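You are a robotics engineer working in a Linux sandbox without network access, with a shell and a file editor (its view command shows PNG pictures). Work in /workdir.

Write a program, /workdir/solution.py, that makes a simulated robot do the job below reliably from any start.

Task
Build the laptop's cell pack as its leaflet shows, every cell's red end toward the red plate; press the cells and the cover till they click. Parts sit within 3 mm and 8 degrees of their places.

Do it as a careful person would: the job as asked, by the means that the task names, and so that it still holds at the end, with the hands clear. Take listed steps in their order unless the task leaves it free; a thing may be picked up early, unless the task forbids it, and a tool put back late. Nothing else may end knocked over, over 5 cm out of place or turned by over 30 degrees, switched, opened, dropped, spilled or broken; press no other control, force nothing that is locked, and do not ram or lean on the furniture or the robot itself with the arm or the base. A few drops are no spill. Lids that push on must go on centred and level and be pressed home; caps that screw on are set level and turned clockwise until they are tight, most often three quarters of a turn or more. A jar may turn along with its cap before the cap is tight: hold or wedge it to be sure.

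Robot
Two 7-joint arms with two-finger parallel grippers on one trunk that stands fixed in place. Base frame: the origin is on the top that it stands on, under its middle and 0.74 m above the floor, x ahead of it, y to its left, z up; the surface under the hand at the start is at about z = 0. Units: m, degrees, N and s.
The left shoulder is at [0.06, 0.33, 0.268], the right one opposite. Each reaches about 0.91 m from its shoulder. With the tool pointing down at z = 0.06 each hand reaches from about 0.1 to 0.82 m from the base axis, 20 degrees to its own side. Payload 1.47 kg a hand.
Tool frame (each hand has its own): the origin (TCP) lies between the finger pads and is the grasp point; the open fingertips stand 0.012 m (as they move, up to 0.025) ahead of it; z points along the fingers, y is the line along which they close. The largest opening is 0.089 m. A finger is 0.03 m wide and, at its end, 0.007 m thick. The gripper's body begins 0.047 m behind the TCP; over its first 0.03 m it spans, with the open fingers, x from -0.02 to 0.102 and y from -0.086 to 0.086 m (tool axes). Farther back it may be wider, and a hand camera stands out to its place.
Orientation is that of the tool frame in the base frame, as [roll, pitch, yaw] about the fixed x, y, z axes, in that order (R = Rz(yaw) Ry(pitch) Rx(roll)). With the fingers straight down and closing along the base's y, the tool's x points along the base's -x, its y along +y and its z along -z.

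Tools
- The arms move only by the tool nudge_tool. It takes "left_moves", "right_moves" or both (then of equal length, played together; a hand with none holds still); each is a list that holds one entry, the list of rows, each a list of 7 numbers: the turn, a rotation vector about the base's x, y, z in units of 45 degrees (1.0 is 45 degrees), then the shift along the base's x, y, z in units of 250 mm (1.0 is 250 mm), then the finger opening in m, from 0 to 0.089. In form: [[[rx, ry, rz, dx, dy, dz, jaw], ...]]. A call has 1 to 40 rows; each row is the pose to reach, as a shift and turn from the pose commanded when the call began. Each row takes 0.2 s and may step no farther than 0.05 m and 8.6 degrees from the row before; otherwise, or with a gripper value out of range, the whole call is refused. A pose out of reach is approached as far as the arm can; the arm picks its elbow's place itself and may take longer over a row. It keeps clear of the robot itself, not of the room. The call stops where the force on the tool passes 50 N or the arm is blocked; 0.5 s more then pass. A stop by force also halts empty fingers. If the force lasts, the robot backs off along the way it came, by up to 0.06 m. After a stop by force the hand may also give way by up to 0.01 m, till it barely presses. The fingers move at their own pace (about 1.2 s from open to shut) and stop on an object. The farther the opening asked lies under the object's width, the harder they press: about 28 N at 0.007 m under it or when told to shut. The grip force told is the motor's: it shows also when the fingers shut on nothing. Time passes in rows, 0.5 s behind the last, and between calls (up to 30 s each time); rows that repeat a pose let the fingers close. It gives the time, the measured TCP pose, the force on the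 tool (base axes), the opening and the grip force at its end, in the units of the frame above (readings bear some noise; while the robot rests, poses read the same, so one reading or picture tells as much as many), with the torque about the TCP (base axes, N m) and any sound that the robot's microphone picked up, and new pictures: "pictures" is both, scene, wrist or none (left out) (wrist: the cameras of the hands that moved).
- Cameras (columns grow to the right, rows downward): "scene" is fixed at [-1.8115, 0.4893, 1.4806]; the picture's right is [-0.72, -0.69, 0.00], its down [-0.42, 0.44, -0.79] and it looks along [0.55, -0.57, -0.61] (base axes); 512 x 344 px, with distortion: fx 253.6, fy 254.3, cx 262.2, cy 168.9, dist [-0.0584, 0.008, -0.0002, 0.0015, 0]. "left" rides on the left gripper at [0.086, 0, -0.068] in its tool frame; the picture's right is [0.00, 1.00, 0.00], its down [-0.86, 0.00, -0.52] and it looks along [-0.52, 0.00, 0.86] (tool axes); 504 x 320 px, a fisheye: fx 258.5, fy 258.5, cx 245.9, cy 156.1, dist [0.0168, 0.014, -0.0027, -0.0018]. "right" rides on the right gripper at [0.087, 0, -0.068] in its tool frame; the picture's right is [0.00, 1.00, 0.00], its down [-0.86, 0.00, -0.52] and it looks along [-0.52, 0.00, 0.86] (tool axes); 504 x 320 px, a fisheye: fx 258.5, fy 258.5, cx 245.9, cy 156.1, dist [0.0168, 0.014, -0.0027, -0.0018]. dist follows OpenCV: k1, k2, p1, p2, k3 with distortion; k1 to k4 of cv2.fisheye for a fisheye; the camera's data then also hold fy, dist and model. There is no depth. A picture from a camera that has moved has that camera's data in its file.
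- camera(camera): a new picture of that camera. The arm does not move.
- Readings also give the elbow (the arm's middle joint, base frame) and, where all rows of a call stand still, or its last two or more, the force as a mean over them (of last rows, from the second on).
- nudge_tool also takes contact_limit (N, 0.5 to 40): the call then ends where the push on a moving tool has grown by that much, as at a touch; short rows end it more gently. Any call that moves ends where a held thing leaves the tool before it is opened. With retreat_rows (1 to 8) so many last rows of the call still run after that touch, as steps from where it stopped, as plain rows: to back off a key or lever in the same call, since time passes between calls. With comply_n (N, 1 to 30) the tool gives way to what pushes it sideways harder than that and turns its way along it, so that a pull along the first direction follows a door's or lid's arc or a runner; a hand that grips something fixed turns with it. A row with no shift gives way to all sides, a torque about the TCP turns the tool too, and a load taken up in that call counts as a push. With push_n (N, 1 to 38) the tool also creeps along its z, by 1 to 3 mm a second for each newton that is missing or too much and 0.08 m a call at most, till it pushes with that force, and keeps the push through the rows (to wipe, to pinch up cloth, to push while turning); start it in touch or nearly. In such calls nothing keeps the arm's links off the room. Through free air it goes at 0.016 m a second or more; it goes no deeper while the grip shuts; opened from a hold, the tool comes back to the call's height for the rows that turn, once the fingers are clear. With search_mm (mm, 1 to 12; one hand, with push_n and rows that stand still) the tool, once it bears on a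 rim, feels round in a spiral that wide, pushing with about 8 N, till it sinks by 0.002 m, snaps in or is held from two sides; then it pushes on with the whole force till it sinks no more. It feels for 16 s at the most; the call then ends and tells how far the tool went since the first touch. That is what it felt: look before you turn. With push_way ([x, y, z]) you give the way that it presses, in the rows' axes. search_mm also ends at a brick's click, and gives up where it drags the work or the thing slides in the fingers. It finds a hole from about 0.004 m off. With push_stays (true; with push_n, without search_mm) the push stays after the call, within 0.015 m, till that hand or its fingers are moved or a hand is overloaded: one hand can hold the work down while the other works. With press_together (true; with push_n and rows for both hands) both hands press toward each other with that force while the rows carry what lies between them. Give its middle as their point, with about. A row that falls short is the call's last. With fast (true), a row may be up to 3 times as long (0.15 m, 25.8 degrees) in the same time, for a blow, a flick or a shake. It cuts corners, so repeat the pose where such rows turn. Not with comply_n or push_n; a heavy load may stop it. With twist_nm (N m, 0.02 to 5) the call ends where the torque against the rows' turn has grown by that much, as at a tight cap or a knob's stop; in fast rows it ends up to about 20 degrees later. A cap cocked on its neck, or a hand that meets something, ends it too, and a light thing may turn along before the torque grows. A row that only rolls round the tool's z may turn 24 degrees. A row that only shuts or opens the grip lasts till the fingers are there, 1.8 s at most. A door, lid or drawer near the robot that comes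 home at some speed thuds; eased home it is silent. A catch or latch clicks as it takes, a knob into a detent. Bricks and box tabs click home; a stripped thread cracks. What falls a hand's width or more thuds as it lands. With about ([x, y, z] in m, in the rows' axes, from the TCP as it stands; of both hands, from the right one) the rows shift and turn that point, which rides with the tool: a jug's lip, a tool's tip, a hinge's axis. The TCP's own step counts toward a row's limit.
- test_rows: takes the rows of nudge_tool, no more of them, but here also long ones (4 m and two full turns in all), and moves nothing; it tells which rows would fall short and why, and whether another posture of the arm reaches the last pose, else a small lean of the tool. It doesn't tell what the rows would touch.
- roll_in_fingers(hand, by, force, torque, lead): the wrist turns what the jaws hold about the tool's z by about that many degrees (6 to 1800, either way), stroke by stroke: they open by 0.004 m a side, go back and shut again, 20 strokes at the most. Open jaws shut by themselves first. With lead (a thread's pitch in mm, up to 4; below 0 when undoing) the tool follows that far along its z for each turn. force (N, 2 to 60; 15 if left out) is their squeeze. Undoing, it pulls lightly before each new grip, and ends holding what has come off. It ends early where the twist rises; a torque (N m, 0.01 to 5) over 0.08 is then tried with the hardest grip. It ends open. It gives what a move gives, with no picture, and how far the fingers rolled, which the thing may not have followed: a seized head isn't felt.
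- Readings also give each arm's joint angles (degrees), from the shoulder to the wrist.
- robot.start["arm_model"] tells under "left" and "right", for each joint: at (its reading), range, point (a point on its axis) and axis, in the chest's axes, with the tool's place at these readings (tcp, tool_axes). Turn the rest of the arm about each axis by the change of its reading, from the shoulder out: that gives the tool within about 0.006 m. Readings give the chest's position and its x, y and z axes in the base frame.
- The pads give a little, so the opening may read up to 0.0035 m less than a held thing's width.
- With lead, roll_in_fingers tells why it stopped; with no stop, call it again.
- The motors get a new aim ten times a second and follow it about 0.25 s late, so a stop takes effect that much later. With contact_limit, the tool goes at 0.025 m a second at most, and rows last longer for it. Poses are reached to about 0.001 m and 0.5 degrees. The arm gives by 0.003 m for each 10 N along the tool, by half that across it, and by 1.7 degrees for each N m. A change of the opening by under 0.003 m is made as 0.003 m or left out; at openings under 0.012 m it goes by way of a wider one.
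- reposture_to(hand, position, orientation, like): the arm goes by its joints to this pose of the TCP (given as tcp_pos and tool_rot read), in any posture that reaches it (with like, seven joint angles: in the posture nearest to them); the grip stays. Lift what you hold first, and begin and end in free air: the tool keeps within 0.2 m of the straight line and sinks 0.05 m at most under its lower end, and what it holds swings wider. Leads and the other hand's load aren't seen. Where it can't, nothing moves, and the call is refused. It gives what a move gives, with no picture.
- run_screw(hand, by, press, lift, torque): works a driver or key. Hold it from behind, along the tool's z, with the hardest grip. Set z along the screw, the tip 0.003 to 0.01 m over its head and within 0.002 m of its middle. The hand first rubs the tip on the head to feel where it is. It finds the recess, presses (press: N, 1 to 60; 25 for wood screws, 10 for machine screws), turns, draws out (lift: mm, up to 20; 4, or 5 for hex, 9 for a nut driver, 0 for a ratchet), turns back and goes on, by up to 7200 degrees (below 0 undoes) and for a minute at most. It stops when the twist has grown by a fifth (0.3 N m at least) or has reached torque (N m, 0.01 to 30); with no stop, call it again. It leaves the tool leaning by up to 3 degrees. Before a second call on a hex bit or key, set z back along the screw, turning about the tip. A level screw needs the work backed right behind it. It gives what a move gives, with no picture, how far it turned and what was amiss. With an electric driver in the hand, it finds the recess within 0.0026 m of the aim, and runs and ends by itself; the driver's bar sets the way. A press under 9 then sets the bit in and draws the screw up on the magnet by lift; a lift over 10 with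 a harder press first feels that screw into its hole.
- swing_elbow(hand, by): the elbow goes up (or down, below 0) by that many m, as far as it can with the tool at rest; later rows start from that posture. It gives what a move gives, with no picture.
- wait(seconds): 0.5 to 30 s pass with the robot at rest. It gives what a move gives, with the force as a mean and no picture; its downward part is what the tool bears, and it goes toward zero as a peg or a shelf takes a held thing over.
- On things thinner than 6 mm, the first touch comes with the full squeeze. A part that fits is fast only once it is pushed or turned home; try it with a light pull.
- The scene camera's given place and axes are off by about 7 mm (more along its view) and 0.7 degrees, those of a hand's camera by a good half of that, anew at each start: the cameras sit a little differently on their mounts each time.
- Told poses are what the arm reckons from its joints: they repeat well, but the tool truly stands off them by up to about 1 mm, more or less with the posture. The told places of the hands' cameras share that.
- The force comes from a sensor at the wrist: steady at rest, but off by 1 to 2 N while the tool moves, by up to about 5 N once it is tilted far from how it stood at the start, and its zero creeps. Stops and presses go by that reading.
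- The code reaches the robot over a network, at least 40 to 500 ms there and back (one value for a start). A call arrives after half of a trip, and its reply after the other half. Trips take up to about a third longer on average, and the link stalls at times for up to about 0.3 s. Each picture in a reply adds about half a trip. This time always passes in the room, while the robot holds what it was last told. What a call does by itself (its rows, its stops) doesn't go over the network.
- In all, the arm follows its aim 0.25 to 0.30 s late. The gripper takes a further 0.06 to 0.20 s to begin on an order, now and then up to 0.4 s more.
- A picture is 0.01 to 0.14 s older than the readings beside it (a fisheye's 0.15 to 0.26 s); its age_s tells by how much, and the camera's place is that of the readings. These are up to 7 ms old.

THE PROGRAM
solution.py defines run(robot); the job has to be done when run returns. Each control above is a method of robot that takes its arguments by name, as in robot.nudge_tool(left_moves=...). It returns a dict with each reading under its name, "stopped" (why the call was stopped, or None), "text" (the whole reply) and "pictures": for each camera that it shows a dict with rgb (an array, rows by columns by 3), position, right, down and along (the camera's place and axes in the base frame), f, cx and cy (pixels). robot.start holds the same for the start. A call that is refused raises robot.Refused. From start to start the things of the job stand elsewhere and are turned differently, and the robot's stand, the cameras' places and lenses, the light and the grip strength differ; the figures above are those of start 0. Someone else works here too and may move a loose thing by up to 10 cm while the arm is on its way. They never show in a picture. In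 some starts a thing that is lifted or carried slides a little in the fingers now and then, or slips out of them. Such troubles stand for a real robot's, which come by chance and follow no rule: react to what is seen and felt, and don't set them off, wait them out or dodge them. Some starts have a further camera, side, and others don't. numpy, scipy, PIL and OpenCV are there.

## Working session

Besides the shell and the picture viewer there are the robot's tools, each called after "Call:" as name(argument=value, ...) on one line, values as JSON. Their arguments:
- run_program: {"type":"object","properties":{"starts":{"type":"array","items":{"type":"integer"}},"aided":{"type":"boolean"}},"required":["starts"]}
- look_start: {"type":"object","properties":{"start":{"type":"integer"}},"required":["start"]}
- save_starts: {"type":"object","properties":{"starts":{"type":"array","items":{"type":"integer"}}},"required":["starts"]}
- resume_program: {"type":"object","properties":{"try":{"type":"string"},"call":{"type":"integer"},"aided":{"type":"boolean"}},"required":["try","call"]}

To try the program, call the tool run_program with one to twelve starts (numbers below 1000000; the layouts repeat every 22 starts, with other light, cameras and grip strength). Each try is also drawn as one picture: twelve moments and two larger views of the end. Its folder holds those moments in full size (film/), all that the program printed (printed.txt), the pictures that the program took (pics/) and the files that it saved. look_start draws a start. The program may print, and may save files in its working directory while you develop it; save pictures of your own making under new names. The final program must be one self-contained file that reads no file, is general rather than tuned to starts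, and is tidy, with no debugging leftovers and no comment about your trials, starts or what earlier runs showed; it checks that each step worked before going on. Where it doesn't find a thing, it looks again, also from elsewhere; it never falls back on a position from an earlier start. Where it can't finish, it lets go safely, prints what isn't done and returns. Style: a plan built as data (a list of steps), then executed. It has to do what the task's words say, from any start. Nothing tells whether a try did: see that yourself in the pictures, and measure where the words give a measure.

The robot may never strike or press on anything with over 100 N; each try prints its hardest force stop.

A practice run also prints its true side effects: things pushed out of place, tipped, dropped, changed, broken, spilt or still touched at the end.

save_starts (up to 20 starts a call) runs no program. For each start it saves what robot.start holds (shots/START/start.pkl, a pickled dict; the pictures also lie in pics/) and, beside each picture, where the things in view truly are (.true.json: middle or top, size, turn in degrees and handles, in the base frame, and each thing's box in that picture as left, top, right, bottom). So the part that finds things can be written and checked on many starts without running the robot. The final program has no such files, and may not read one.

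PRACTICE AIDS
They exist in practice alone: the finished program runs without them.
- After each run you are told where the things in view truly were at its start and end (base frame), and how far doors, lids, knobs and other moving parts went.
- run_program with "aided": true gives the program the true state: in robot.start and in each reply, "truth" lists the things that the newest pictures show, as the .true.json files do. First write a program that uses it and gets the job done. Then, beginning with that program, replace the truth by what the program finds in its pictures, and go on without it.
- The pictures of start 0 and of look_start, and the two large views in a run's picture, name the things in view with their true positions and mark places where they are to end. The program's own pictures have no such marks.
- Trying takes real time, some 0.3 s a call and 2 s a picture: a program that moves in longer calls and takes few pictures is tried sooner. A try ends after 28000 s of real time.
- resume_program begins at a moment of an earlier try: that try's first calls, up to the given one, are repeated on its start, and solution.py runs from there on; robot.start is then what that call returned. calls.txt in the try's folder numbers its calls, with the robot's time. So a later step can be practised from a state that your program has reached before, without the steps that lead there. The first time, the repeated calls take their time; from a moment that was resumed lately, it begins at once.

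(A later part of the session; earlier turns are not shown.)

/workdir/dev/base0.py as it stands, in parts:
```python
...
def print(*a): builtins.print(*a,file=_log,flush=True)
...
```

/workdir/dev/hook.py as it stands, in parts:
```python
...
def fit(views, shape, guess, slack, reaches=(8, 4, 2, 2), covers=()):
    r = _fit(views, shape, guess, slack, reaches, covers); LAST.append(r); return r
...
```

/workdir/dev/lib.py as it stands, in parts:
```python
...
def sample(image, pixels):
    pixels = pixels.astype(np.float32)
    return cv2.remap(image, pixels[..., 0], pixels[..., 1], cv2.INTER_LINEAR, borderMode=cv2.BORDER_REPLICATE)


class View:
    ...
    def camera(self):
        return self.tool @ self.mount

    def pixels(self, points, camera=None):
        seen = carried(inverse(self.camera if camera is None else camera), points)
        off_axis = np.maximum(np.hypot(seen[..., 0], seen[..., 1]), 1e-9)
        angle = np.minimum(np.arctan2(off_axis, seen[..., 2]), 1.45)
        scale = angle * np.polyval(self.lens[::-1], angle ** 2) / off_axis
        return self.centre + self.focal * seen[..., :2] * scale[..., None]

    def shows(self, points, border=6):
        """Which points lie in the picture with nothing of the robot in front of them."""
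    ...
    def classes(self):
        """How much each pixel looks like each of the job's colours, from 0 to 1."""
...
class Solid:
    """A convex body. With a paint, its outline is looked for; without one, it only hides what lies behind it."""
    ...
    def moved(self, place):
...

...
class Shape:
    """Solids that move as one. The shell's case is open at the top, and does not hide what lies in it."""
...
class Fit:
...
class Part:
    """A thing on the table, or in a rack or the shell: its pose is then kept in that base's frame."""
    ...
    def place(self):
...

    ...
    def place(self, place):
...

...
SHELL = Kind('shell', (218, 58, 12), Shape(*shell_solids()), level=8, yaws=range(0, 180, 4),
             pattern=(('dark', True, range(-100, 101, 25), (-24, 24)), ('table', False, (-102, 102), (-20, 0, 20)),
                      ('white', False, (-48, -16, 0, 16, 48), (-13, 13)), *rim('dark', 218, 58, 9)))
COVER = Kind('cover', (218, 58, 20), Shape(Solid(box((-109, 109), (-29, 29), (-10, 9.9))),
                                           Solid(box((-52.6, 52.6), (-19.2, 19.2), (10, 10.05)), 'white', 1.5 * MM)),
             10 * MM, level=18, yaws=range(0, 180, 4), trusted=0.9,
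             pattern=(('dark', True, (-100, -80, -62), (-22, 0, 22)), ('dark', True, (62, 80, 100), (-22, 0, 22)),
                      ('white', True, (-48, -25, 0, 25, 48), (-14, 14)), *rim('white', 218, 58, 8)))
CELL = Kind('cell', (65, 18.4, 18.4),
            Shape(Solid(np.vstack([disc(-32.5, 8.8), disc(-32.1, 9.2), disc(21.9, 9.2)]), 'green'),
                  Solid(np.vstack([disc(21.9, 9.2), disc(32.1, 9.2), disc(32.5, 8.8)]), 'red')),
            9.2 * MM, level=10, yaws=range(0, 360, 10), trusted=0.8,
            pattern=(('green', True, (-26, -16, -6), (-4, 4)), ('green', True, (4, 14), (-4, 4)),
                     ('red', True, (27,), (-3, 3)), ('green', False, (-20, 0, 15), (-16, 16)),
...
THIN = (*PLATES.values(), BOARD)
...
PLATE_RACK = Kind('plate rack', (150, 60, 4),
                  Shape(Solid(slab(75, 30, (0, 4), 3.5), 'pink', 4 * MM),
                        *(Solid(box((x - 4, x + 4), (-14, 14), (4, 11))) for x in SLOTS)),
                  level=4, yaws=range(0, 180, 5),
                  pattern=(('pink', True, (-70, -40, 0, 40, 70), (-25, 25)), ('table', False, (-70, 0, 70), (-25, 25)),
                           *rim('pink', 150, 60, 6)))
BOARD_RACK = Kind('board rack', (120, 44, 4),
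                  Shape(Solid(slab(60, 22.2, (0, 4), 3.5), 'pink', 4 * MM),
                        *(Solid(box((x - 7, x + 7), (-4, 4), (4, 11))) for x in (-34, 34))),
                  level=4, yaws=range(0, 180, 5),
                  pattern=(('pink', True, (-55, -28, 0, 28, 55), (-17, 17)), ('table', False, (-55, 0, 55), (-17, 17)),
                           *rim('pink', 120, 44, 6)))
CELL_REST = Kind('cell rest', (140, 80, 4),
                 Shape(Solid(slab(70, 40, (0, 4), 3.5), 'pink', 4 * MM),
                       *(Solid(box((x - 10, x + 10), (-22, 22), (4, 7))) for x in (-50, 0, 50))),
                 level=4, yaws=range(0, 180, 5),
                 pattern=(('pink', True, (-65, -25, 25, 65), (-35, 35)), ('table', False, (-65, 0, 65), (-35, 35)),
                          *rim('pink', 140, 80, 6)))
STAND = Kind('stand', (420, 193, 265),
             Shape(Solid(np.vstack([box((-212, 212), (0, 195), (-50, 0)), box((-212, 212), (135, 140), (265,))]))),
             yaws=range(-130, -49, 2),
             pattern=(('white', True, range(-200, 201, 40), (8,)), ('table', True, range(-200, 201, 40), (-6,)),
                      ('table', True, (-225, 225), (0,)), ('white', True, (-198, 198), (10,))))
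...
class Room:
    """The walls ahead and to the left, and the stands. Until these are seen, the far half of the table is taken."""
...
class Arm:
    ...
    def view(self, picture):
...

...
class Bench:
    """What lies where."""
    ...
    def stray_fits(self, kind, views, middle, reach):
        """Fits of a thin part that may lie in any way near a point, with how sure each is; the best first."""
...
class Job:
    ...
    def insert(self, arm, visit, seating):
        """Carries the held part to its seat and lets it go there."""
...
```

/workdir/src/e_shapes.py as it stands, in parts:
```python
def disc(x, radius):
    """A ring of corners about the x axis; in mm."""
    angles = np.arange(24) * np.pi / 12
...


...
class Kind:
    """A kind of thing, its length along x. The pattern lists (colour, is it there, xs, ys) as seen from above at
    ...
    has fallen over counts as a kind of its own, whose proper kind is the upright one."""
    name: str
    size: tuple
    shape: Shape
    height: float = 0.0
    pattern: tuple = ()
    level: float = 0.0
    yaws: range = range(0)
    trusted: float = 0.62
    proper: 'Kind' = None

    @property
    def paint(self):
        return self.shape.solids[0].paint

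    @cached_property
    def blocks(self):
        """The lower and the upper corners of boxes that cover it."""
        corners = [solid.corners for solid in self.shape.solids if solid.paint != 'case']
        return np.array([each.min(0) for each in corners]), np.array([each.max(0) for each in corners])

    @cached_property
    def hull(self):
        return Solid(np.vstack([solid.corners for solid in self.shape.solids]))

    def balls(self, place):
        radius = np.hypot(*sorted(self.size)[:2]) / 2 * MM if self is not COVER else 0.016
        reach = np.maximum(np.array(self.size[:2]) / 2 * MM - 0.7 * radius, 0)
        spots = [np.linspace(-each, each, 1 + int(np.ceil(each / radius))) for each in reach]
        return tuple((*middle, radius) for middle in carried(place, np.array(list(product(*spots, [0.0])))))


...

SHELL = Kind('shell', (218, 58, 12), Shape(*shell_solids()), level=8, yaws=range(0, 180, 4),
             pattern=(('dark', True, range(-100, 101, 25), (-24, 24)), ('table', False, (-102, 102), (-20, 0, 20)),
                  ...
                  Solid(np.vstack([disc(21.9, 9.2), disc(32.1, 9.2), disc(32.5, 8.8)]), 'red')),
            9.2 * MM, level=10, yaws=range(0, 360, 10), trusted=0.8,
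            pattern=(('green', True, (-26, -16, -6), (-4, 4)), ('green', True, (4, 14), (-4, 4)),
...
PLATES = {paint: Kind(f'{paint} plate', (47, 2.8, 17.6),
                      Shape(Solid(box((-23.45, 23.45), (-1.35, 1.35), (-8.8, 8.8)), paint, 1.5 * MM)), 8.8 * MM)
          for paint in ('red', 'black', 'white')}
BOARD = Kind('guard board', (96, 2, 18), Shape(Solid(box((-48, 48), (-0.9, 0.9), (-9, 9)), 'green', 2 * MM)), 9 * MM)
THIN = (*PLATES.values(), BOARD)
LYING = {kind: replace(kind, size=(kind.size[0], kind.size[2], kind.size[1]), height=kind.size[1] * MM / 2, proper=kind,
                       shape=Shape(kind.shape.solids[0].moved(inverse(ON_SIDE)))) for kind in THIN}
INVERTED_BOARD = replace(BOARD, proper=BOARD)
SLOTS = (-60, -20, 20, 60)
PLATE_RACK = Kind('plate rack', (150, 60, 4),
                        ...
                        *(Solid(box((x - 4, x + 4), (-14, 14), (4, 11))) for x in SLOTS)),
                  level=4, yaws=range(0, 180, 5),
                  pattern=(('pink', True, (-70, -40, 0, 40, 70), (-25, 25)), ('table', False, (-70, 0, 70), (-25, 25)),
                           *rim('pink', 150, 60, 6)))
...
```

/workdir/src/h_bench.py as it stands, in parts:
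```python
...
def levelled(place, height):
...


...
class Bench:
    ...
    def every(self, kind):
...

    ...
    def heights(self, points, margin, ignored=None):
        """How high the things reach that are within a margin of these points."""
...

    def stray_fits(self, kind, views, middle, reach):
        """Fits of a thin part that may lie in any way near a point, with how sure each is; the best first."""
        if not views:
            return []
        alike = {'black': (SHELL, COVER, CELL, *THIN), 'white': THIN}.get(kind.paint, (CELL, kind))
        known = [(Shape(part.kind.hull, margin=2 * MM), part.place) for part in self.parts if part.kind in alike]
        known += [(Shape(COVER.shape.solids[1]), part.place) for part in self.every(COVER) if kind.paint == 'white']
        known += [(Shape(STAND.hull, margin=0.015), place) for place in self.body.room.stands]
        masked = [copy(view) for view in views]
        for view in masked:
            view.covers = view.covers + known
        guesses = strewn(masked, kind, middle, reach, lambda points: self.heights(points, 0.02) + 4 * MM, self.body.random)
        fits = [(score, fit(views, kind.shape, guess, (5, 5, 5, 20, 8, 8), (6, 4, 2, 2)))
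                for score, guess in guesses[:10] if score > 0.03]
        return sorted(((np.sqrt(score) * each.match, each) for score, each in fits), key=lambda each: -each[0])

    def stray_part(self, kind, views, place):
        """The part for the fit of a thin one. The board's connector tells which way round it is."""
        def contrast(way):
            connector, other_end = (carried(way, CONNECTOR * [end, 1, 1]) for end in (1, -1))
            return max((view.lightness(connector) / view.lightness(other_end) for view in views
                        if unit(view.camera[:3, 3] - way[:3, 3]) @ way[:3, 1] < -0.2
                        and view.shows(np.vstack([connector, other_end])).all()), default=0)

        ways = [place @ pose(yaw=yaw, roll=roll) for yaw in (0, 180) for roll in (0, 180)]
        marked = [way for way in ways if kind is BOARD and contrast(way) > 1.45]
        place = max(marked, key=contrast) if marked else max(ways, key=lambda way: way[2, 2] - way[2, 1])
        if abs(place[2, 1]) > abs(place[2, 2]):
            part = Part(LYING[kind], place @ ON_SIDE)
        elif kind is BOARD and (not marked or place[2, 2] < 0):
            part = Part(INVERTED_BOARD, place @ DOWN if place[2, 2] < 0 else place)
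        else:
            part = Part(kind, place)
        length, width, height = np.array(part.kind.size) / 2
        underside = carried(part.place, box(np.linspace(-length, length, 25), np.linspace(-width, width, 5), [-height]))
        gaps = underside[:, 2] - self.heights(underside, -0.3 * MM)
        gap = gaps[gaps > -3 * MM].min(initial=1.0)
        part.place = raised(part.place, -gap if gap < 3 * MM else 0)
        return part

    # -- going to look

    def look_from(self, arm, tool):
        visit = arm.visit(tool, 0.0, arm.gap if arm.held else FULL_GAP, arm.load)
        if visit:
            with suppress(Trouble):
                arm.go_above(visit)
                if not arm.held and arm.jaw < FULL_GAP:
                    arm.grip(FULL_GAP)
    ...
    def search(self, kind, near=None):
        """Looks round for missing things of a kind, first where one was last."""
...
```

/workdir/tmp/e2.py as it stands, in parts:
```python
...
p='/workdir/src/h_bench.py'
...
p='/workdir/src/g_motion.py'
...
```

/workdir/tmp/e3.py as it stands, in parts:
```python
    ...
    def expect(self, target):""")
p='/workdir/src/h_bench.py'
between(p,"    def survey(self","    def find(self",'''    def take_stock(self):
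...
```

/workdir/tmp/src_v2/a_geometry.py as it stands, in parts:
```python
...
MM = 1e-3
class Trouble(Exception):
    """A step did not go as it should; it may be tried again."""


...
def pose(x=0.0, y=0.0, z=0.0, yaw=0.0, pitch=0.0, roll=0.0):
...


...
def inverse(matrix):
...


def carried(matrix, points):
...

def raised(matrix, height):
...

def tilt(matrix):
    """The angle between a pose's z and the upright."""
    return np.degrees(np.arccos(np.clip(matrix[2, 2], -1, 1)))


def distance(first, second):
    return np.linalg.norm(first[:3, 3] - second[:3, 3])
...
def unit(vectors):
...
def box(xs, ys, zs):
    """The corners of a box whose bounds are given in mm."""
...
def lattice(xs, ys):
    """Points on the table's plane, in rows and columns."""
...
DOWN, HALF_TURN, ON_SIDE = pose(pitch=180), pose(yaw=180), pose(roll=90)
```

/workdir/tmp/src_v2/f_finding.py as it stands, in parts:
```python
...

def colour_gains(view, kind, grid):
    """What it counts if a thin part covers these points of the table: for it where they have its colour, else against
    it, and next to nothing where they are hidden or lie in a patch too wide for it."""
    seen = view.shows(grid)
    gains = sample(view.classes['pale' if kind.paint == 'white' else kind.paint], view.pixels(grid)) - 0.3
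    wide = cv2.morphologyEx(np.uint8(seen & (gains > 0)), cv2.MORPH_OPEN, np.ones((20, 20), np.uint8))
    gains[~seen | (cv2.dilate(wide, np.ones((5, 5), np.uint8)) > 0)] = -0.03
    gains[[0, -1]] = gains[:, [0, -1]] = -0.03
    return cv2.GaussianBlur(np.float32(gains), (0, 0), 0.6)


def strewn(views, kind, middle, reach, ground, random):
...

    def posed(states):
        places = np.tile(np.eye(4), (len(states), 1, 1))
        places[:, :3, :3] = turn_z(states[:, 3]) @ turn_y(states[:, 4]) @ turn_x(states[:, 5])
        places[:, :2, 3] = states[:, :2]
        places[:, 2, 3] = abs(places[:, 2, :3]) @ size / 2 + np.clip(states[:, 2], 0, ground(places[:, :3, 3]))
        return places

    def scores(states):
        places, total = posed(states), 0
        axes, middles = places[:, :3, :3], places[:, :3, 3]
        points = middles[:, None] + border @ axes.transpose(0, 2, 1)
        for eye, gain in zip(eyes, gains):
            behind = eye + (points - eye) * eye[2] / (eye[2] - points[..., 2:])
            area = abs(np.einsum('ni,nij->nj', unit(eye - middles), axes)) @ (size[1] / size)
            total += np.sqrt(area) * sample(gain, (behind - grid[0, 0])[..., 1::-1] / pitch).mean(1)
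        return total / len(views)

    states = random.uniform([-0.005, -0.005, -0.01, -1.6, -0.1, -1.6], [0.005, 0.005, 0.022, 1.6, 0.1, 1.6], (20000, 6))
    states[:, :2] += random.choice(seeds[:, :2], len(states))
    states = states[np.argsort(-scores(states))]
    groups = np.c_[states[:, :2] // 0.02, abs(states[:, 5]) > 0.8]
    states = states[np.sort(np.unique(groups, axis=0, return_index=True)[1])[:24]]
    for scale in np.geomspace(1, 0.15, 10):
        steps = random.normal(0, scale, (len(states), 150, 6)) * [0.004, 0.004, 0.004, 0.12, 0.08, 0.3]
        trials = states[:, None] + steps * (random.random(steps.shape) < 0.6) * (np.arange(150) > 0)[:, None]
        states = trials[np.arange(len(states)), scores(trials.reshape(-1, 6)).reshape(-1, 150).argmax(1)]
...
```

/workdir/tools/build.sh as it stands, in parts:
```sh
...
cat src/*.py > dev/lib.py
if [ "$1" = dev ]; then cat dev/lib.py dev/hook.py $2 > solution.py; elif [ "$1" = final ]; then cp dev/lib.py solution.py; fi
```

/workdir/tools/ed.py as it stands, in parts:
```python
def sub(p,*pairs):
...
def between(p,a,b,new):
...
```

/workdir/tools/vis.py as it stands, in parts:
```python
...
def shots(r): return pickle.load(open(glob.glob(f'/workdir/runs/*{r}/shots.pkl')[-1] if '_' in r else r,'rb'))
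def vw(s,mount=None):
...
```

View /workdir/tmp/m.png

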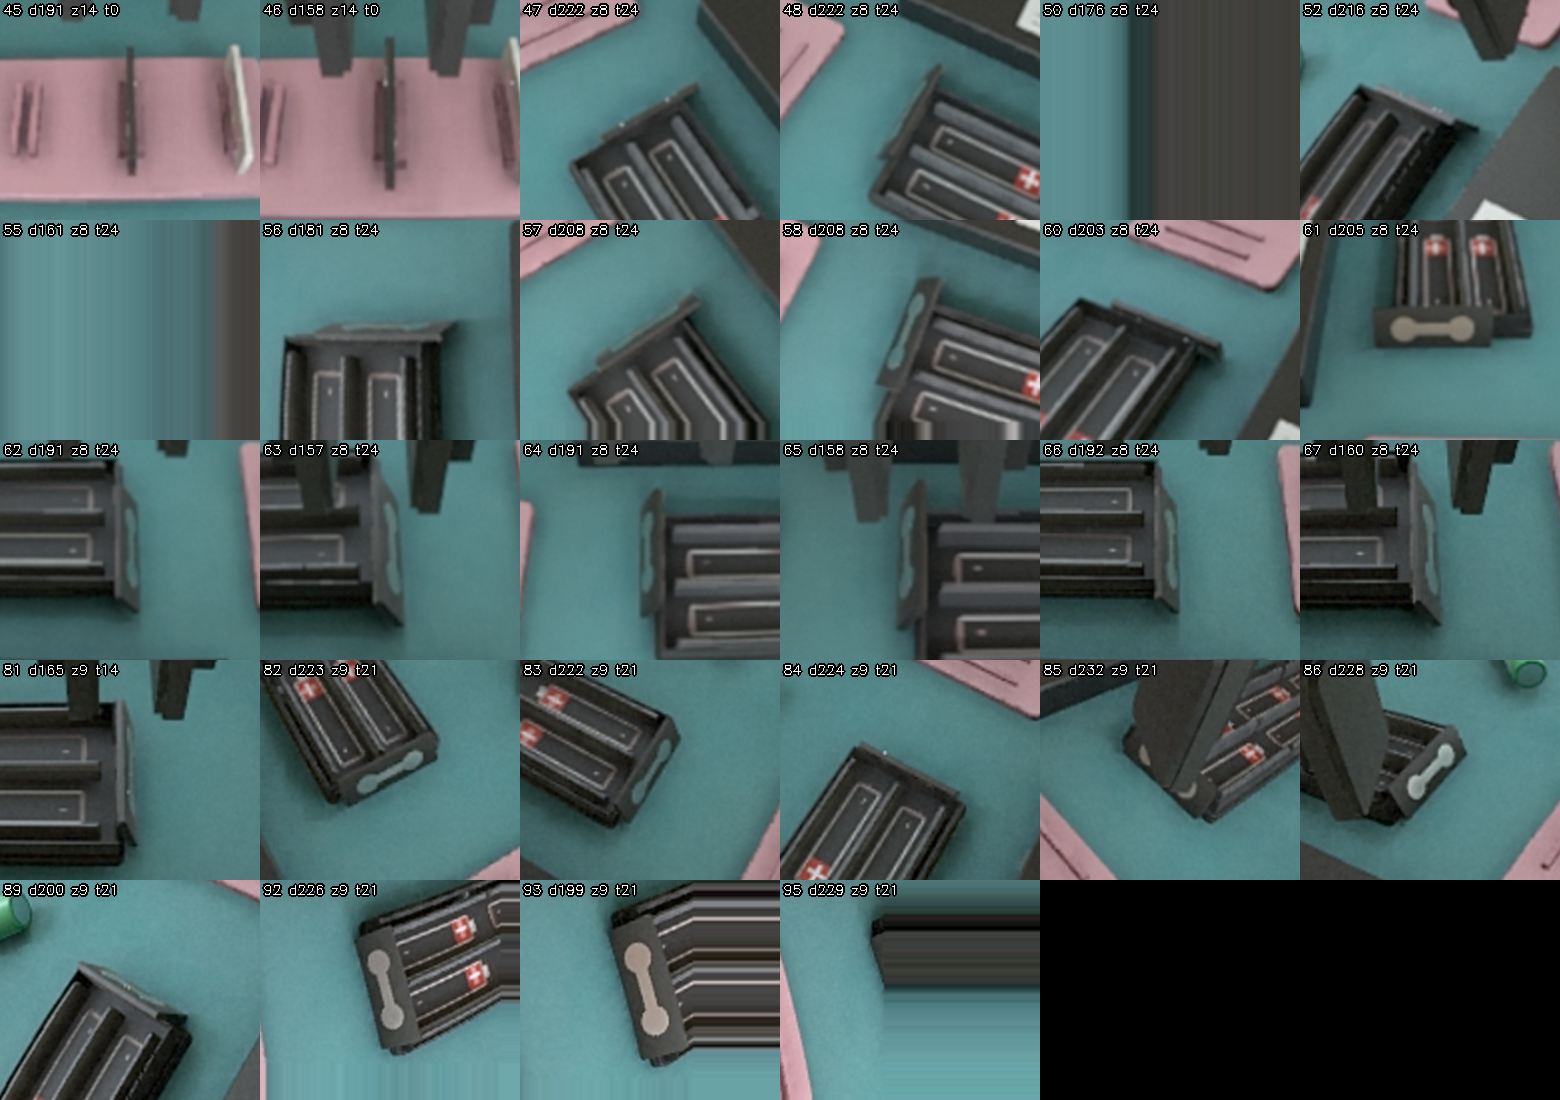

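```bash
cd /workdir && cp -r src tmp/src_v3 && cp dev/lib.py tmp/lib_v3.py && ls runs | tail -22 | tr '\n' ' ' && cat > tools/t6.py <<'E'
# replays stray_fits on stored calls
from vis import *
import lib,sys
NAMES = {'guard board': 'guard', 'red plate': 'red con', 'black plate': 'black con', 'white plate': 'white con'}
KINDS={k.name:k for k in (SHELL,COVER,CELL,PLATE_RACK,BOARD_RACK,CELL_REST,*THIN)}
class B: pass
def calls(batches):
    for b in batches:
        for d in sorted(glob.glob(f'/workdir/runs/{b}*')):
            try: S=shots(d.split('/')[-1])
            except Exception: continue
            for i,s in enumerate(S):
                for c in s.get('stray',[]): yield d.split('/')[-1],i,c,S
def bench_for(c,S):
    body=B(); body.room=Room(); body.room.stands=c['stands']; body.random=np.random.default_rng(0)
    bench=Bench(body); bench.parts=[Part(KINDS[n],p) for n,p in c['parts']]
    views=[vw(S[n]) for n in c['views']]
    for v in views: v.covers+=[(STAND.shape,p) for p in c['stands']]
    return bench,views
def truth(c,S,bench):
    ts=[t for n in c['views'] for t in S[n]['truth'] if NAMES[c['kind']] in t['name'] and 'centre' in t]
    ts=[t for t in ts if not any(p.kind.name==c['kind'] and np.linalg.norm(p.place[:3,3]-t['centre'])<.006 for p in bench.parts)]
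    return min(ts,key=lambda t:np.linalg.norm(np.array(t['centre'])-c['middle']),default=None)
def tl(p): return np.degrees(np.arccos(min(1,abs(p[2,2]))))
if __name__=='__main__':
    only=sys.argv[2] if len(sys.argv)>2 else ''; mode=sys.argv[3] if len(sys.argv)>3 else 'close'
    for r,i,c,S in calls(sys.argv[1].split(',')):
        if only not in c['kind'] or (c['reach']<.05)!=(mode=='close') or not c['views']: continue
        bench,views=bench_for(c,S); t=truth(c,S,bench); t0=time.time()
        fits=bench.stray_fits(KINDS[c['kind']],views,c['middle'],c['reach'])
        there=t and abs(np.array(t['centre'])-c['middle'])[:2].max()<c['reach']+.01
        good=[(a,f) for a,f in fits if there and np.linalg.norm(f.place[:3,3]-t['centre'])<.012]
        bad=[(a,f) for a,f in fits if not t or np.linalg.norm(f.place[:3,3]-t['centre'])>.025]
        g=good[0] if good else None
        print(r[:3],r[9:],i,c['kind'][:5],(f"z{t['centre'][2]*1e3:.0f} t{min(t['tilt'],180-t['tilt'])}" if there else '-'),
              (f"GOOD {g[0]:.2f} m{g[1].match:.2f} e{np.linalg.norm(g[1].place[:3,3]-t['centre'])*1e3:.1f} t{tl(g[1].place):.0f}" + ('' if g[1] is fits[0][1] else ' NOTFIRST') if g else 'MISSED' if there else ''),
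              f"bad {bad[0][0]:.2f} m{bad[0][1].match:.2f}" if bad else '',flush=True)
E
cd tools && time python3 t6.py 034,035,036,037 '' close > ../tmp/t6_old.txt; wc -l ../tmp/t6_old.txt; awk '{printf "%s;  ", $0} NR%2==0{print ""}' ../tmp/t6_old.txt | cut -c1-170
```

```text
031_start24 031_start28 031_start34 032_start15 033_start12 033_start18 033_start19 033_start20 033_start21 033_start3 033_start5 033_start7 034_start18 034_start19 034_start20 034_start21 035_start21 036_start21 037_start18 037_start19 037_start20 037_start21 186 ../tmp/t6_old.txt
034 18 27 red p z10 t74 GOOD 0.69 m0.96 e2.1 t73 ;  034 18 33 red p z9 t72 GOOD 0.79 m0.98 e1.6 t70 ;  
034 18 40 red p z2 t90 GOOD 0.76 m0.98 e1.2 t88 ;  034 18 47 red p -  bad 0.49 m0.92;  
034 18 59 black z2 t90 GOOD 0.76 m0.98 e1.0 t90 ;  034 18 66 black z2 t90 GOOD 0.77 m0.98 e1.5 t90 ;  
034 18 73 black z2 t90 GOOD 0.78 m1.00 e1.0 t89 ;  034 18 80 black z9 t0 GOOD 0.38 m0.77 e2.2 t1 ;  
034 18 95 white z14 t81 GOOD 0.74 m0.95 e2.2 t77 ;  034 18 102 white z2 t90 GOOD 0.81 m0.99 e2.2 t87 ;  
034 18 109 white z2 t90 GOOD 0.79 m0.97 e2.5 t87 ;  034 18 116 white -  bad 0.20 m0.38;  
034 18 118 white -  bad 0.16 m0.30;  034 18 125 white z13 t90 GOOD 0.64 m0.79 e1.8 t89 ;  
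034 18 132 white z2 t90 GOOD 0.81 m0.99 e1.8 t85 ;  034 18 143 white z4 t75 GOOD 0.27 m0.78 e2.0 t76 ;  
034 18 154 white z4 t75 GOOD 0.33 m0.98 e2.6 t72 ;  034 18 165 white z2 t90 GOOD 0.41 m0.64 e4.1 t73 ;  
034 18 176 white z2 t90 GOOD 0.39 m0.75 e10.1 t69 ;  034 19 25 red p z7 t90 GOOD 0.78 m0.98 e1.6 t86 ;  
034 19 32 red p z5 t79 GOOD 0.79 m0.96 e1.0 t82 ;  034 19 39 red p z9 t0 GOOD 0.49 m0.90 e1.3 t1 ;  
034 19 51 black z9 t0 GOOD 0.34 m0.80 e1.8 t3 ;  034 19 63 white z21 t3 GOOD 0.32 m0.67 e4.8 t35 ;  
034 19 69 white z21 t3 GOOD 0.35 m0.74 e4.7 t35 ;  034 19 87 white z14 t0 GOOD 0.39 m0.78 e1.3 t1 ;  
034 19 102 guard z14 t0 GOOD 0.21 m0.71 e1.3 t1 ;  034 19 109 guard z1 t90 GOOD 0.74 m0.96 e1.2 t89 ;  
034 19 116 guard z1 t90 GOOD 0.74 m0.99 e1.2 t89 ;  034 19 122 guard z1 t90 GOOD 0.65 m0.99 e1.8 t86 ;  
034 19 129 guard z9 t0 GOOD 0.43 m0.72 e2.5 t3 ;  034 19 136 guard z1 t90 GOOD 0.60 m0.94 e1.2 t89 ;  
034 19 143 guard z1 t90 GOOD 0.53 m0.89 e1.5 t89 ;  034 19 150 guard z7 t45 GOOD 0.45 m0.83 e1.5 t44 ;  
034 19 157 guard z1 t90 GOOD 0.61 m0.80 e1.6 t88 ;  034 19 168 guard z1 t90 GOOD 0.72 m0.94 e0.5 t90 ;  
034 19 175 guard z1 t90 GOOD 0.76 m0.98 e0.9 t89 ;  034 19 182 guard z1 t90 GOOD 0.65 m0.85 e1.2 t90 ;  
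034 19 189 guard z1 t90 GOOD 0.80 m0.99 e0.2 t89 ;  034 19 197 guard z1 t90 GOOD 0.76 m0.99 e1.7 t89 ;  
034 19 204 guard z1 t90 GOOD 0.75 m0.97 e1.4 t89 ;  034 19 211 guard z1 t90 GOOD 0.74 m0.99 e1.0 t87 ;  
034 19 218 guard z9 t0 GOOD 0.37 m0.63 e2.9 t3 ;  034 19 225 guard z1 t90 GOOD 0.56 m0.92 e1.3 t89 ;  
034 20 25 red p z2 t90 GOOD 0.76 m0.98 e0.9 t87 ;  034 20 32 red p z2 t90 GOOD 0.77 m0.99 e0.5 t90 ;  
034 20 47 red p z7 t41 GOOD 0.57 m0.85 e1.2 t39 ;  034 20 67 red p z2 t90 GOOD 0.74 m0.94 e0.3 t86 ;  
034 20 72 red p z2 t90 GOOD 0.72 m0.92 e0.4 t86 ;  034 20 77 red p z2 t90 GOOD 0.71 m0.92 e0.8 t85 ;  
034 20 82 red p z2 t90 GOOD 0.70 m0.90 e0.3 t89 ;  034 20 87 red p z2 t90 GOOD 0.68 m0.90 e0.6 t86 ;  
034 20 92 red p z2 t90 GOOD 0.67 m0.88 e0.5 t85 ;  034 21 25 red p z7 t90 GOOD 0.72 m0.90 e1.0 t83 ;  
034 21 32 red p z2 t90 GOOD 0.77 m0.97 e0.6 t89 ;  034 21 39 red p z9 t0 GOOD 0.46 m0.86 e0.7 t1 ;  
034 21 51 black z9 t0 GOOD 0.29 m0.65 e1.6 t4 ;  034 21 63 white z16 t19 GOOD 0.37 m0.74 e1.1 t18 ;  
034 21 75 white z9 t0 GOOD 0.51 m0.90 e0.7 t1 ;  034 21 90 guard z5 t80 GOOD 0.73 m1.00 e1.0 t83 ;  
034 21 97 guard z1 t90 GOOD 0.74 m0.99 e1.7 t88 ;  034 21 103 guard z1 t90 GOOD 0.59 m0.89 e1.3 t87 ;  
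034 21 110 guard z5 t84 GOOD 0.75 m1.00 e1.4 t83 ;  034 21 117 guard z4 t84 GOOD 0.70 m0.99 e1.0 t84 ;  
034 21 124 guard z9 t0 GOOD 0.44 m0.69 e1.8 t1 ;  034 21 131 guard z1 t90 GOOD 0.59 m0.90 e1.3 t87 ;  
034 21 138 guard z1 t90 GOOD 0.63 m0.96 e1.3 t88 ;  034 21 145 guard z1 t90 GOOD 0.63 m0.96 e0.8 t88 ;  
034 21 152 guard z1 t90 GOOD 0.64 m0.96 e1.3 t88 ;  034 21 159 guard z1 t90 GOOD 0.63 m0.95 e1.2 t88 ;  
034 21 166 guard z1 t90 GOOD 0.65 m0.96 e0.7 t87 ;  034 21 173 guard z1 t90 GOOD 0.61 m0.92 e1.1 t88 ;  
034 21 179 guard z1 t90 GOOD 0.72 m0.99 e1.5 t90 ;  034 21 185 guard z1 t90 GOOD 0.71 m0.99 e1.5 t89 ;  
034 21 192 guard z1 t90 GOOD 0.64 m0.90 e2.1 t88 ;  034 21 198 guard z1 t90 GOOD 0.71 m0.99 e1.1 t89 ;  
034 21 205 guard z1 t90 GOOD 0.71 m0.99 e1.6 t90 ;  034 21 212 guard z1 t90 GOOD 0.76 m0.97 e1.3 t86 ;  
037 18 27 red p z13 t90 GOOD 0.64 m0.79 e1.3 t89 ;  037 18 34 red p z13 t90 GOOD 0.80 m0.98 e0.5 t90 ;  
037 18 41 red p z9 t0 GOOD 0.56 m0.93 e0.8 t0 ;  037 18 53 black z2 t90 GOOD 0.54 m0.79 e0.7 t87 ;  
037 18 60 black z2 t90 GOOD 0.73 m0.94 e0.7 t89 ;  037 18 67 black z9 t0 GOOD 0.43 m0.83 e0.7 t2 ;  
037 18 82 white z14 t75 GOOD 0.56 m0.77 e1.8 t73 ;  037 18 89 white z2 t90 GOOD 0.73 m0.90 e0.9 t88 ;  
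037 18 96 white -  bad 0.28 m0.48;  037 18 102 white -  bad 0.29 m0.40;  
037 18 113 white -  bad 0.11 m0.22;  037 18 115 white -  bad 0.10 m0.22;  
037 18 120 white z9 t0 GOOD 0.34 m0.68 e4.2 t15 ;  037 18 126 white z9 t0 GOOD 0.36 m0.68 e3.8 t24 ;  
037 18 133 white z9 t0 GOOD 0.31 m0.55 e3.7 t18 ;  037 18 139 white z9 t0 GOOD 0.40 m0.70 e2.9 t7 ;  
037 18 154 guard z1 t90 GOOD 0.38 m0.68 e6.9 t54 ;  037 18 159 guard z1 t90 GOOD 0.35 m0.67 e7.1 t54 ;  
037 18 164 guard z1 t90 GOOD 0.35 m0.63 e7.1 t51 ;  037 18 169 guard z1 t90 GOOD 0.36 m0.68 e6.6 t51 ;  
037 18 174 guard z1 t90 GOOD 0.34 m0.63 e7.0 t50 ;  037 18 179 guard z1 t90 GOOD 0.35 m0.67 e6.4 t54 ;  
037 18 184 guard z1 t90 GOOD 0.35 m0.65 e6.9 t52 ;  037 18 189 guard z1 t90 GOOD 0.35 m0.66 e6.7 t52 ;  
037 18 194 guard z1 t90 GOOD 0.34 m0.63 e6.8 t50 ;  037 18 199 guard z1 t90 GOOD 0.33 m0.62 e6.9 t50 ;  
037 18 204 guard z1 t90 GOOD 0.34 m0.63 e7.0 t52 ;  037 18 209 guard z1 t90 GOOD 0.33 m0.62 e7.0 t52 ;  
037 18 214 guard z1 t90 GOOD 0.34 m0.64 e6.7 t51 ;  037 18 219 guard z1 t90 GOOD 0.33 m0.64 e6.6 t52 ;  
037 18 224 guard z1 t90 GOOD 0.34 m0.64 e6.9 t52 ;  037 18 229 guard z1 t90 GOOD 0.34 m0.66 e6.6 t53 ;  
037 18 234 guard z1 t90 GOOD 0.33 m0.63 e6.9 t51 ;  037 18 239 guard z1 t90 GOOD 0.35 m0.64 e6.8 t52 ;  
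037 18 244 guard z1 t90 GOOD 0.33 m0.62 e7.0 t52 ;  037 18 249 guard z1 t90 GOOD 0.33 m0.62 e7.1 t52 ;  
037 18 254 guard z1 t90 GOOD 0.33 m0.64 e6.5 t52 ;  037 18 259 guard z1 t90 GOOD 0.33 m0.64 e6.7 t50 ;  
037 18 264 guard z1 t90 GOOD 0.34 m0.66 e6.4 t54 ;  037 18 269 guard z1 t90 GOOD 0.33 m0.63 e6.6 t50 ;  
037 18 274 guard z1 t90 GOOD 0.33 m0.62 e6.8 t51 ;  037 18 279 guard z1 t90 GOOD 0.33 m0.63 e6.8 t52 ;  
037 18 284 guard z1 t90 GOOD 0.34 m0.66 e6.3 t55 ;  037 18 289 guard z1 t90 GOOD 0.34 m0.64 e6.5 t53 ;  
037 18 294 guard z1 t90 GOOD 0.34 m0.66 e6.1 t55 ;  037 18 299 guard z1 t90 GOOD 0.34 m0.65 e6.2 t53 ;  
037 19 25 red p z8 t73 GOOD 0.79 m0.98 e0.4 t70 ;  037 19 32 red p z2 t90 GOOD 0.78 m0.99 e1.1 t89 ;  
037 19 39 red p z9 t0 GOOD 0.55 m0.94 e1.1 t2 ;  037 19 51 black -  bad 0.16 m0.65;  
037 19 53 black -  bad 0.19 m0.54;  037 19 55 black -  bad 0.19 m0.62;  
037 19 61 black z8 t24 GOOD 0.21 m0.58 e1.5 t27 ;  037 19 86 black -  bad 0.10 m0.51;  
037 19 88 black -  ;  037 19 90 black -  bad 0.11 m0.61;  
037 20 25 red p z17 t24 GOOD 0.62 m0.93 e0.3 t25 ;  037 20 32 red p z17 t23 GOOD 0.64 m0.95 e0.8 t23 ;  
037 20 44 black z2 t90 GOOD 0.57 m0.82 e0.7 t88 ;  037 20 49 black z2 t90 GOOD 0.57 m0.79 e1.0 t88 ;  
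037 20 56 black z2 t90 GOOD 0.78 m1.00 e0.8 t89 ;  037 20 63 black z2 t90 GOOD 0.76 m0.99 e0.8 t90 ;  
037 20 70 black -  bad 0.45 m0.82;  037 20 82 white z9 t89 GOOD 0.79 m0.98 e0.8 t86 ;  
037 20 89 white z2 t90 GOOD 0.81 m1.00 e0.7 t89 ;  037 20 96 white z13 t90 GOOD 0.77 m0.97 e0.9 t89 ;  
037 20 103 white z2 t90 GOOD 0.82 m1.00 e0.6 t88 ;  037 20 110 white z9 t0 GOOD 0.52 m0.93 e0.7 t0 ;  
037 20 122 white z14 t0 GOOD 0.28 m0.59 e2.6 t17 ;  037 20 128 white z14 t0 GOOD 0.32 m0.74 e1.0 t1 ;  
037 20 143 guard z1 t90 GOOD 0.63 m0.95 e0.3 t90 ;  037 20 150 guard z1 t90 GOOD 0.74 m0.99 e0.9 t90 ;  
037 20 157 guard z9 t0 GOOD 0.43 m0.71 e0.8 t0 ;  037 20 164 guard z9 t0 GOOD 0.47 m0.74 e1.0 t0 ;  
037 21 25 red p z2 t90 GOOD 0.77 m0.97 e1.2 t90 ;  037 21 32 red p z2 t90 GOOD 0.78 m1.00 e0.8 t89 ;  
037 21 39 red p z9 t0 GOOD 0.51 m0.89 e1.5 t1 ;  037 21 51 black -  bad 0.33 m0.58;  
037 21 79 black z9 t0 GOOD 0.27 m0.59 e4.6 t20 ;  037 21 85 black z9 t0 GOOD 0.39 m0.81 e1.1 t1 ;  
037 21 97 white z14 t0 GOOD 0.35 m0.71 e1.3 t5 ;  037 21 104 white z9 t0 GOOD 0.38 m0.71 e2.5 t10 ;  
037 21 110 white z9 t0 GOOD 0.45 m0.80 e0.7 t0 ;  037 21 122 white z7 t90 GOOD 0.78 m0.97 e0.6 t89 ;  
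037 21 129 white z3 t76 GOOD 0.79 m0.97 e1.5 t73 ;  037 21 140 white z3 t80 GOOD 0.79 m0.98 e0.7 t82 ;  
037 21 151 white z2 t90 GOOD 0.82 m1.00 e0.7 t88 ;  037 21 162 white z2 t90 GOOD 0.82 m1.00 e0.5 t88 ;  
037 21 173 white z2 t90 GOOD 0.81 m0.99 e0.5 t89 ;  037 21 180 white z9 t0 GOOD 0.37 m0.68 e2.1 t16 ;  
037 21 196 guard z1 t90 GOOD 0.59 m0.86 e2.4 t88 ;  037 21 203 guard z1 t90 GOOD 0.75 m1.00 e2.2 t90 ;  
037 21 210 guard z9 t0 GOOD 0.47 m0.74 e1.8 t0 ;  037 21 217 guard z1 t90 GOOD 0.66 m0.96 e1.4 t89 ;  
037 21 224 guard -  bad 0.13 m0.33;  037 21 226 guard -  bad 0.15 m0.35;  
037 21 234 guard -  bad 0.13 m0.35;  037 21 236 guard -  bad 0.14 m0.35;  
037 21 241 guard z7 t46 GOOD 0.72 m0.99 e0.7 t46 ;  037 21 246 guard z1 t90 GOOD 0.50 m0.93 e1.6 t89 ;  
037 21 253 guard z9 t0 GOOD 0.45 m0.71 e1.7 t0 ;  037 21 260 guard z1 t90 GOOD 0.67 m0.97 e1.1 t89 ;  
037 21 267 guard z1 t90 GOOD 0.78 m0.99 e2.1 t89 ;  037 21 274 guard z6 t90 GOOD 0.52 m0.99 e1.2 t90 ;  
037 21 281 guard z18 t90 GOOD 0.44 m0.80 e1.9 t88 bad 0.06 m0.15;  037 21 288 guard z1 t90 GOOD 0.60 m0.94 e1.6 t90 ;  
037 21 295 guard z9 t0 GOOD 0.45 m0.75 e1.1 t1 ;  037 21 302 guard z9 t0 GOOD 0.47 m0.73 e0.8 t0 ;  
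real	3m0.112s
user	3m40.335s
sys	0m3.358s
```

```bash
cd /workdir && cat > tmp/e1.py <<'E'
import sys; sys.path.insert(0,'tools')
from ed import *
sub('src/a_geometry.py','''    """A step did not go as it should; it may be tried again."""
''','''    """A step did not go as it should; it may be tried again. The weight is how many of its tries that uses up."""

    def __init__(self, message, weight=1):
        super().__init__(message)
        self.weight = weight
''','''def tilt(matrix):
    """The angle between a pose's z and the upright."""
    return np.degrees(np.arccos(np.clip(matrix[2, 2], -1, 1)))


''','')
sub('dev/hook.py','def tl(p):','def tilt(m): return np.degrees(np.arccos(np.clip(m[2, 2], -1, 1)))\ndef tl(p):')
sub('src/e_shapes.py',
'''    trusted: float = 0.62
    proper: 'Kind' = None

''','''    trusted: float = 0.62
    count: int = 1
    proper: 'Kind' = None

    @property
    def upright(self):
        return self.proper or self

    @property
    def thin(self):
        return min(self.size) < 3

''',
'''    @cached_property
    def blocks(self):
        """The lower and the upper corners of boxes that cover it."""
        corners = [solid.corners for solid in self.shape.solids if solid.paint != 'case']
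''','''    @cached_property
    def opaque(self):
        return Shape(*(solid for solid in self.shape.solids if solid.paint != 'case'), margin=0.5 * MM)

    @cached_property
    def blocks(self):
        """The lower and the upper corners of boxes that cover it."""
        corners = [solid.corners for solid in self.opaque.solids]
''',
'''SHELL = Kind(''','''def strip_solids():
    """The bright strip on each face of a plate: two discs and a bar."""
    for y in (-1.37, 1.36):
        ends = np.vstack([carried(pose(yaw=90), disc(y + thick, 4.4)) for thick in (0, 0.01)])
        yield from (Solid(ends + [x * MM, 0, 0], 'white', MM) for x in (-11.1, 11.1))
        yield Solid(box((-11, 11), (y, y + 0.01), (-1.7, 1.7)), 'white')


SHELL = Kind(''',
"yaws=range(0, 360, 10), trusted=0.8,","yaws=range(0, 360, 10), trusted=0.8, count=6,",
'''paint, 1.5 * MM)), 8.8 * MM)
''','''paint, 1.5 * MM)), 8.8 * MM,
                      count=2 if paint == 'white' else 1)
''',
'''LYING = {kind: replace(kind, size=(kind.size[0], kind.size[2], kind.size[1]), height=kind.size[1] * MM / 2, proper=kind,
                       shape=Shape(kind.shape.solids[0].moved(inverse(ON_SIDE)))) for kind in THIN}
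INVERTED_BOARD = replace(BOARD, proper=BOARD)
''','''# The black plate does not stand out against the shell, but its strip does.
FACES = {kind: Shape(*kind.shape.solids, *(strip_solids() if kind.paint == 'black' else ())) for kind in THIN}
LYING = {kind: replace(kind, size=(kind.size[0], kind.size[2], kind.size[1]), height=kind.size[1] * MM / 2, proper=kind,
                       shape=Shape(*(solid.moved(inverse(ON_SIDE)) for solid in FACES[kind].solids))) for kind in THIN}
LEANING = {kind: replace(kind, proper=kind) for kind in THIN}
INVERTED_BOARD = replace(BOARD, proper=BOARD)
''',
'''                 level=4, yaws=range(0, 180, 5),
                 pattern=(('pink', True, (-65''','''                 level=4, yaws=range(0, 180, 5), count=2,
                 pattern=(('pink', True, (-65''')
between('src/f_finding.py','\ndef colour_gains','    def posed(states)','''def shown_on(view, colour, grid, covers, unseen):
    """A map of a colour over a grid of points on the table, with another value where these covers hide them."""
    masked = copy(view)
    masked.covers = view.covers + covers
    return np.where(masked.shows(grid), sample(view.classes[colour], view.pixels(grid)), unseen).astype(np.float32)


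def colour_gains(view, kind, grid, covers):
    """What it counts if a thin part covers these points of the table: for it where they have its colour, else against
    it, and next to nothing where they are hidden or lie in a patch too wide for it."""
    colour = 'pale' if kind.paint == 'white' else kind.paint
    gains = shown_on(view, colour, grid, covers, 0.27) - 0.3
    patches = gains > 0 if colour == 'black' else sample(view.classes[colour], view.pixels(grid)) > 0.3
    wide = cv2.morphologyEx(np.uint8(patches), cv2.MORPH_OPEN, np.ones((20, 20), np.uint8))
    gains[cv2.dilate(wide, np.ones((5, 5), np.uint8)) > 0] = gains[[0, -1]] = gains[:, [0, -1]] = -0.03
    return cv2.GaussianBlur(gains, (0, 0), 0.6)


def strewn(views, kind, middle, reach, covers, ground, random):
    """Poses near a point in which a thin part, standing or not, covers much of its colour in all pictures, with
    their scores; the best first. The black plate also has to have its strip in the right place.
    The covers are the things of like colour, and the ground tells how high the part may lie at any points."""
    pitch, size, black = 1.5 * MM, np.array(kind.size) * MM, kind.paint == 'black'
    grid = lattice(*(np.arange(each - reach - 0.05, each + reach + 0.05, pitch) for each in middle[:2]))
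    eyes, gains = [view.camera[:3, 3] for view in views], [colour_gains(view, kind, grid, covers) for view in views]
    darks = [shown_on(view, 'black', grid, [], 0.5) for view in views]
    holes = [cv2.morphologyEx(dark, cv2.MORPH_BLACKHAT, np.ones((9, 9), np.uint8)) > 0.7 for dark in darks]
    seeds = [grid[(gain > 0.2) | hole * black] for gain, hole in zip(gains, holes)]
    seeds = np.vstack([each + (eye - each) * 9 * MM / eye[2] for eye, each in zip(eyes, seeds)])
    seeds = seeds[(abs(seeds - middle)[:, :2] < reach).all(1)]
    if not len(seeds):
        return []
    along = np.linspace(-0.45, 0.45, 9) * kind.size[0]
    probes = np.vstack([box(along, [0], (-7, 7)), box(along[[0, -1]], [0], (-2.5, 2.5)),
                        box([0], [0], (-4.5, 4.5)), box((-13, -9.2, 9.2, 13), [0], (-1.8, 1.8))])
    border, rims, discs = np.s_[:22], (np.s_[0:18:2], np.s_[1:18:2], np.s_[18:24]), (np.s_[24:28], np.s_[28:])

''')
between('src/f_finding.py','    def scores(states)','    states = random.uniform','''    def scores(states):
        places, total = posed(states), 0
        axes, middles = places[:, :3, :3], places[:, :3, 3]
        points = middles[:, None] + probes @ axes.transpose(0, 2, 1)
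        for eye, gain, dark in zip(eyes, gains, darks):
            behind = eye + (points - eye) * eye[2] / (eye[2] - points[..., 2:])
            cells = (behind - grid[0, 0])[..., 1::-1] / pitch
            facing = abs(np.einsum('ni,nij->nj', unit(eye - middles), axes))
            score = np.sqrt(facing @ (size[1] / size)) * sample(gain, cells[:, border]).mean(1)
            if black:
                darkness = sample(dark, cells)
                contrast = (np.min([darkness[:, each].mean(1) for each in rims], 0)
                            - np.max([darkness[:, each].mean(1) for each in discs], 0))
                score = 0.4 * score + 0.8 * facing[:, 1] * np.maximum(contrast, -0.1)
            total += score
        return total / len(views)

''')
between('src/h_bench.py','    def stray_fits','    def stray_part','''    def grounded(self, part, within):
        """A thin part's place, moved down or up onto what lies under it if that is so near."""
        length, width, height = np.array(part.kind.size) / 2
        underside = carried(part.place, box(np.linspace(-length, length, 25), np.linspace(-width, width, 5), [-height]))
        gaps = underside[:, 2] - self.heights(underside, -0.3 * MM)
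        gap = gaps[gaps > -within].min(initial=1.0)
        return raised(part.place, -gap if gap < within else 0)

    def fit_stray(self, kind, views, guess):
        """Fits a thin part that may lean on something; it is taken to stand or lie level unless that fits much worse."""
        covers = [(part.kind.opaque, part.place) for part in self.parts if part.gaps(guess[:3, 3]) < 0.06]
        fits = [fit(views, FACES[kind], guess, (5, 5, 5, 20, 8, 8), (6, 4, 2, 2), covers)]
        for level, shape, turn in ((kind, FACES[kind], pose()), (LYING[kind], LYING[kind].shape, ON_SIDE)):
            start = self.grounded(Part(level, levelled(fits[0].place, fits[0].place[2, 3])), 9 * MM)
            found = fit(views, shape, start, (5, 5, 0.5, 0, 0, 8), (6, 4, 2, 2), covers)
            fits.append(Fit(found.place @ inverse(turn), found.match))
        level = max(fits[1:], key=lambda each: each.match)
        return level if 1 - level.match < 1.35 * (1 - fits[0].match) + 0.02 else fits[0]

    def stray_fits(self, kind, views, middle, reach):
        """Fits of a thin part that may lie in any way near a point, with how sure each is; the best first."""
        if not views:
            return []
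        alike = {'black': (SHELL, COVER, CELL, *THIN), 'white': THIN}.get(kind.paint, (CELL, kind))
        known = [(Shape(part.kind.hull, margin=2 * MM), part.place) for part in self.parts if part.kind.upright in alike]
        known += [(Shape(COVER.shape.solids[1]), part.place) for part in self.every(COVER) if kind.paint == 'white']
        known += [(Shape(STAND.hull, margin=0.015), place) for place in self.body.room.stands]
        guesses = strewn(views, kind, middle, reach, known, lambda points: self.heights(points, 0.02) + 4 * MM,
                         self.body.random)
        fits = [(score, self.fit_stray(kind, views, guess)) for score, guess in guesses[:8] if score > 0.03]
        return sorted(((np.sqrt(score) * each.match, each) for score, each in fits), key=lambda each: -each[0])

''')
between('src/h_bench.py','''        else:
            part = Part(kind, place)
''','    # -- going to look','''        else:
            part = Part(kind if place[2, 2] > 0.99 else LEANING[kind], place)
        part.place = self.grounded(part, 3 * MM)
        return part

''')
E
python3 tmp/e1.py && tools/build.sh && cat > tools/t6s.py <<'E'
import sys,re
# summary of t6 output: anomalies only
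rows=[l.rstrip() for l in open(sys.argv[1])]; seen={}; ok=0; out=[]
for l in rows:
    m=re.search(r' t(\d+) GOOD ([\d.]+) m([\d.]+) e([\d.]+) t(\d+)',l)
    if m and abs(int(m[1])-int(m[5]))<=6 and float(m[4])<3 and float(m[2])>.27 and float(m[3])>.55 and 'NOTF' not in l: ok+=1; continue
    if not m and 'MISS' not in l and (not re.search(r'bad ([\d.]+)',l) or float(re.search(r'bad ([\d.]+)',l)[1])<.12): ok+=1; continue
    k=re.sub(r' \d+ (red|black|white|guard)',r' \1',l.split('GOOD')[0]); seen[k]=seen.get(k,0)+1
    if seen[k]<3: out.append(l)
print(ok,'fine of',len(rows)); print('\n'.join(out))
E
cd tools && (python3 t6.py 034 '' close > ../tmp/a.txt & python3 t6.py 037 '' close > ../tmp/b.txt; wait); cat ../tmp/a.txt ../tmp/b.txt > ../tmp/t6_new.txt; python3 t6s.py ../tmp/t6_new.txt; grep black ../tmp/t6_new.txt
```

```text
163 fine of 186
034 18 47 red p -  bad 0.49 m0.90
034 18 80 black z9 t0 GOOD 0.23 m0.74 e1.7 t0
034 18 116 white -  bad 0.15 m0.30
034 18 118 white -  bad 0.13 m0.23
034 18 143 white z4 t75 GOOD 0.24 m0.70 e0.1 t90
034 18 165 white z2 t90 GOOD 0.35 m0.55 e2.2 t90
034 18 176 white z2 t90 GOOD 0.39 m0.75 e10.1 t69
034 19 51 black z9 t0 GOOD 0.24 m0.53 e1.3 t0
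034 19 102 guard z14 t0 GOOD 0.25 m0.84 e1.6 t0
034 19 218 guard z9 t0 GOOD 0.33 m0.55 e2.0 t0
034 21 51 black z9 t0 GOOD 0.10 m0.32 e4.9 t0 NOTFIRST bad 0.11 m0.19
037 18 67 black z9 t0 GOOD 0.26 m0.74 e0.2 t0
037 18 96 white -  bad 0.18 m0.32
037 18 102 white -  bad 0.22 m0.31
037 18 113 white -  bad 0.12 m0.26
037 19 53 black -  bad 0.26 m0.66
037 19 55 black -  bad 0.29 m0.71
037 19 61 black z8 t24 GOOD 0.21 m0.49 e1.6 t0 bad 0.03 m0.11
037 20 70 black -  bad 0.28 m0.78
037 21 51 black -  bad 0.15 m0.39
037 21 79 black z9 t0 MISSED bad 0.14 m0.23
037 21 85 black z9 t0 MISSED bad 0.08 m0.18
037 21 236 guard -  bad 0.12 m0.31
034 18 59 black z2 t90 GOOD 0.83 m0.87 e1.2 t90 
034 18 66 black z2 t90 GOOD 0.91 m0.94 e1.6 t90 
034 18 73 black z2 t90 GOOD 0.90 m0.94 e1.2 t90 
034 18 80 black z9 t0 GOOD 0.23 m0.74 e1.7 t0 
034 19 51 black z9 t0 GOOD 0.24 m0.53 e1.3 t0 
034 21 51 black z9 t0 GOOD 0.10 m0.32 e4.9 t0 NOTFIRST bad 0.11 m0.19
037 18 53 black z2 t90 GOOD 0.70 m0.83 e1.1 t90 
037 18 60 black z2 t90 GOOD 0.85 m0.90 e0.8 t90 
037 18 67 black z9 t0 GOOD 0.26 m0.74 e0.2 t0 
037 19 51 black -  
037 19 53 black -  bad 0.26 m0.66
037 19 55 black -  bad 0.29 m0.71
037 19 61 black z8 t24 GOOD 0.21 m0.49 e1.6 t0 bad 0.03 m0.11
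037 19 86 black -  bad 0.11 m0.61
037 19 88 black -  
037 19 90 black -  bad 0.11 m0.37
037 20 44 black z2 t90 GOOD 0.80 m0.90 e0.4 t90 
037 20 49 black z2 t90 GOOD 0.75 m0.85 e0.8 t90 
037 20 56 black z2 t90 GOOD 0.91 m0.94 e0.7 t90 
037 20 63 black z2 t90 GOOD 0.89 m0.95 e0.6 t90 
037 20 70 black -  bad 0.28 m0.78
037 21 51 black -  bad 0.15 m0.39
037 21 79 black z9 t0 MISSED bad 0.14 m0.23
037 21 85 black z9 t0 MISSED bad 0.08 m0.18
```

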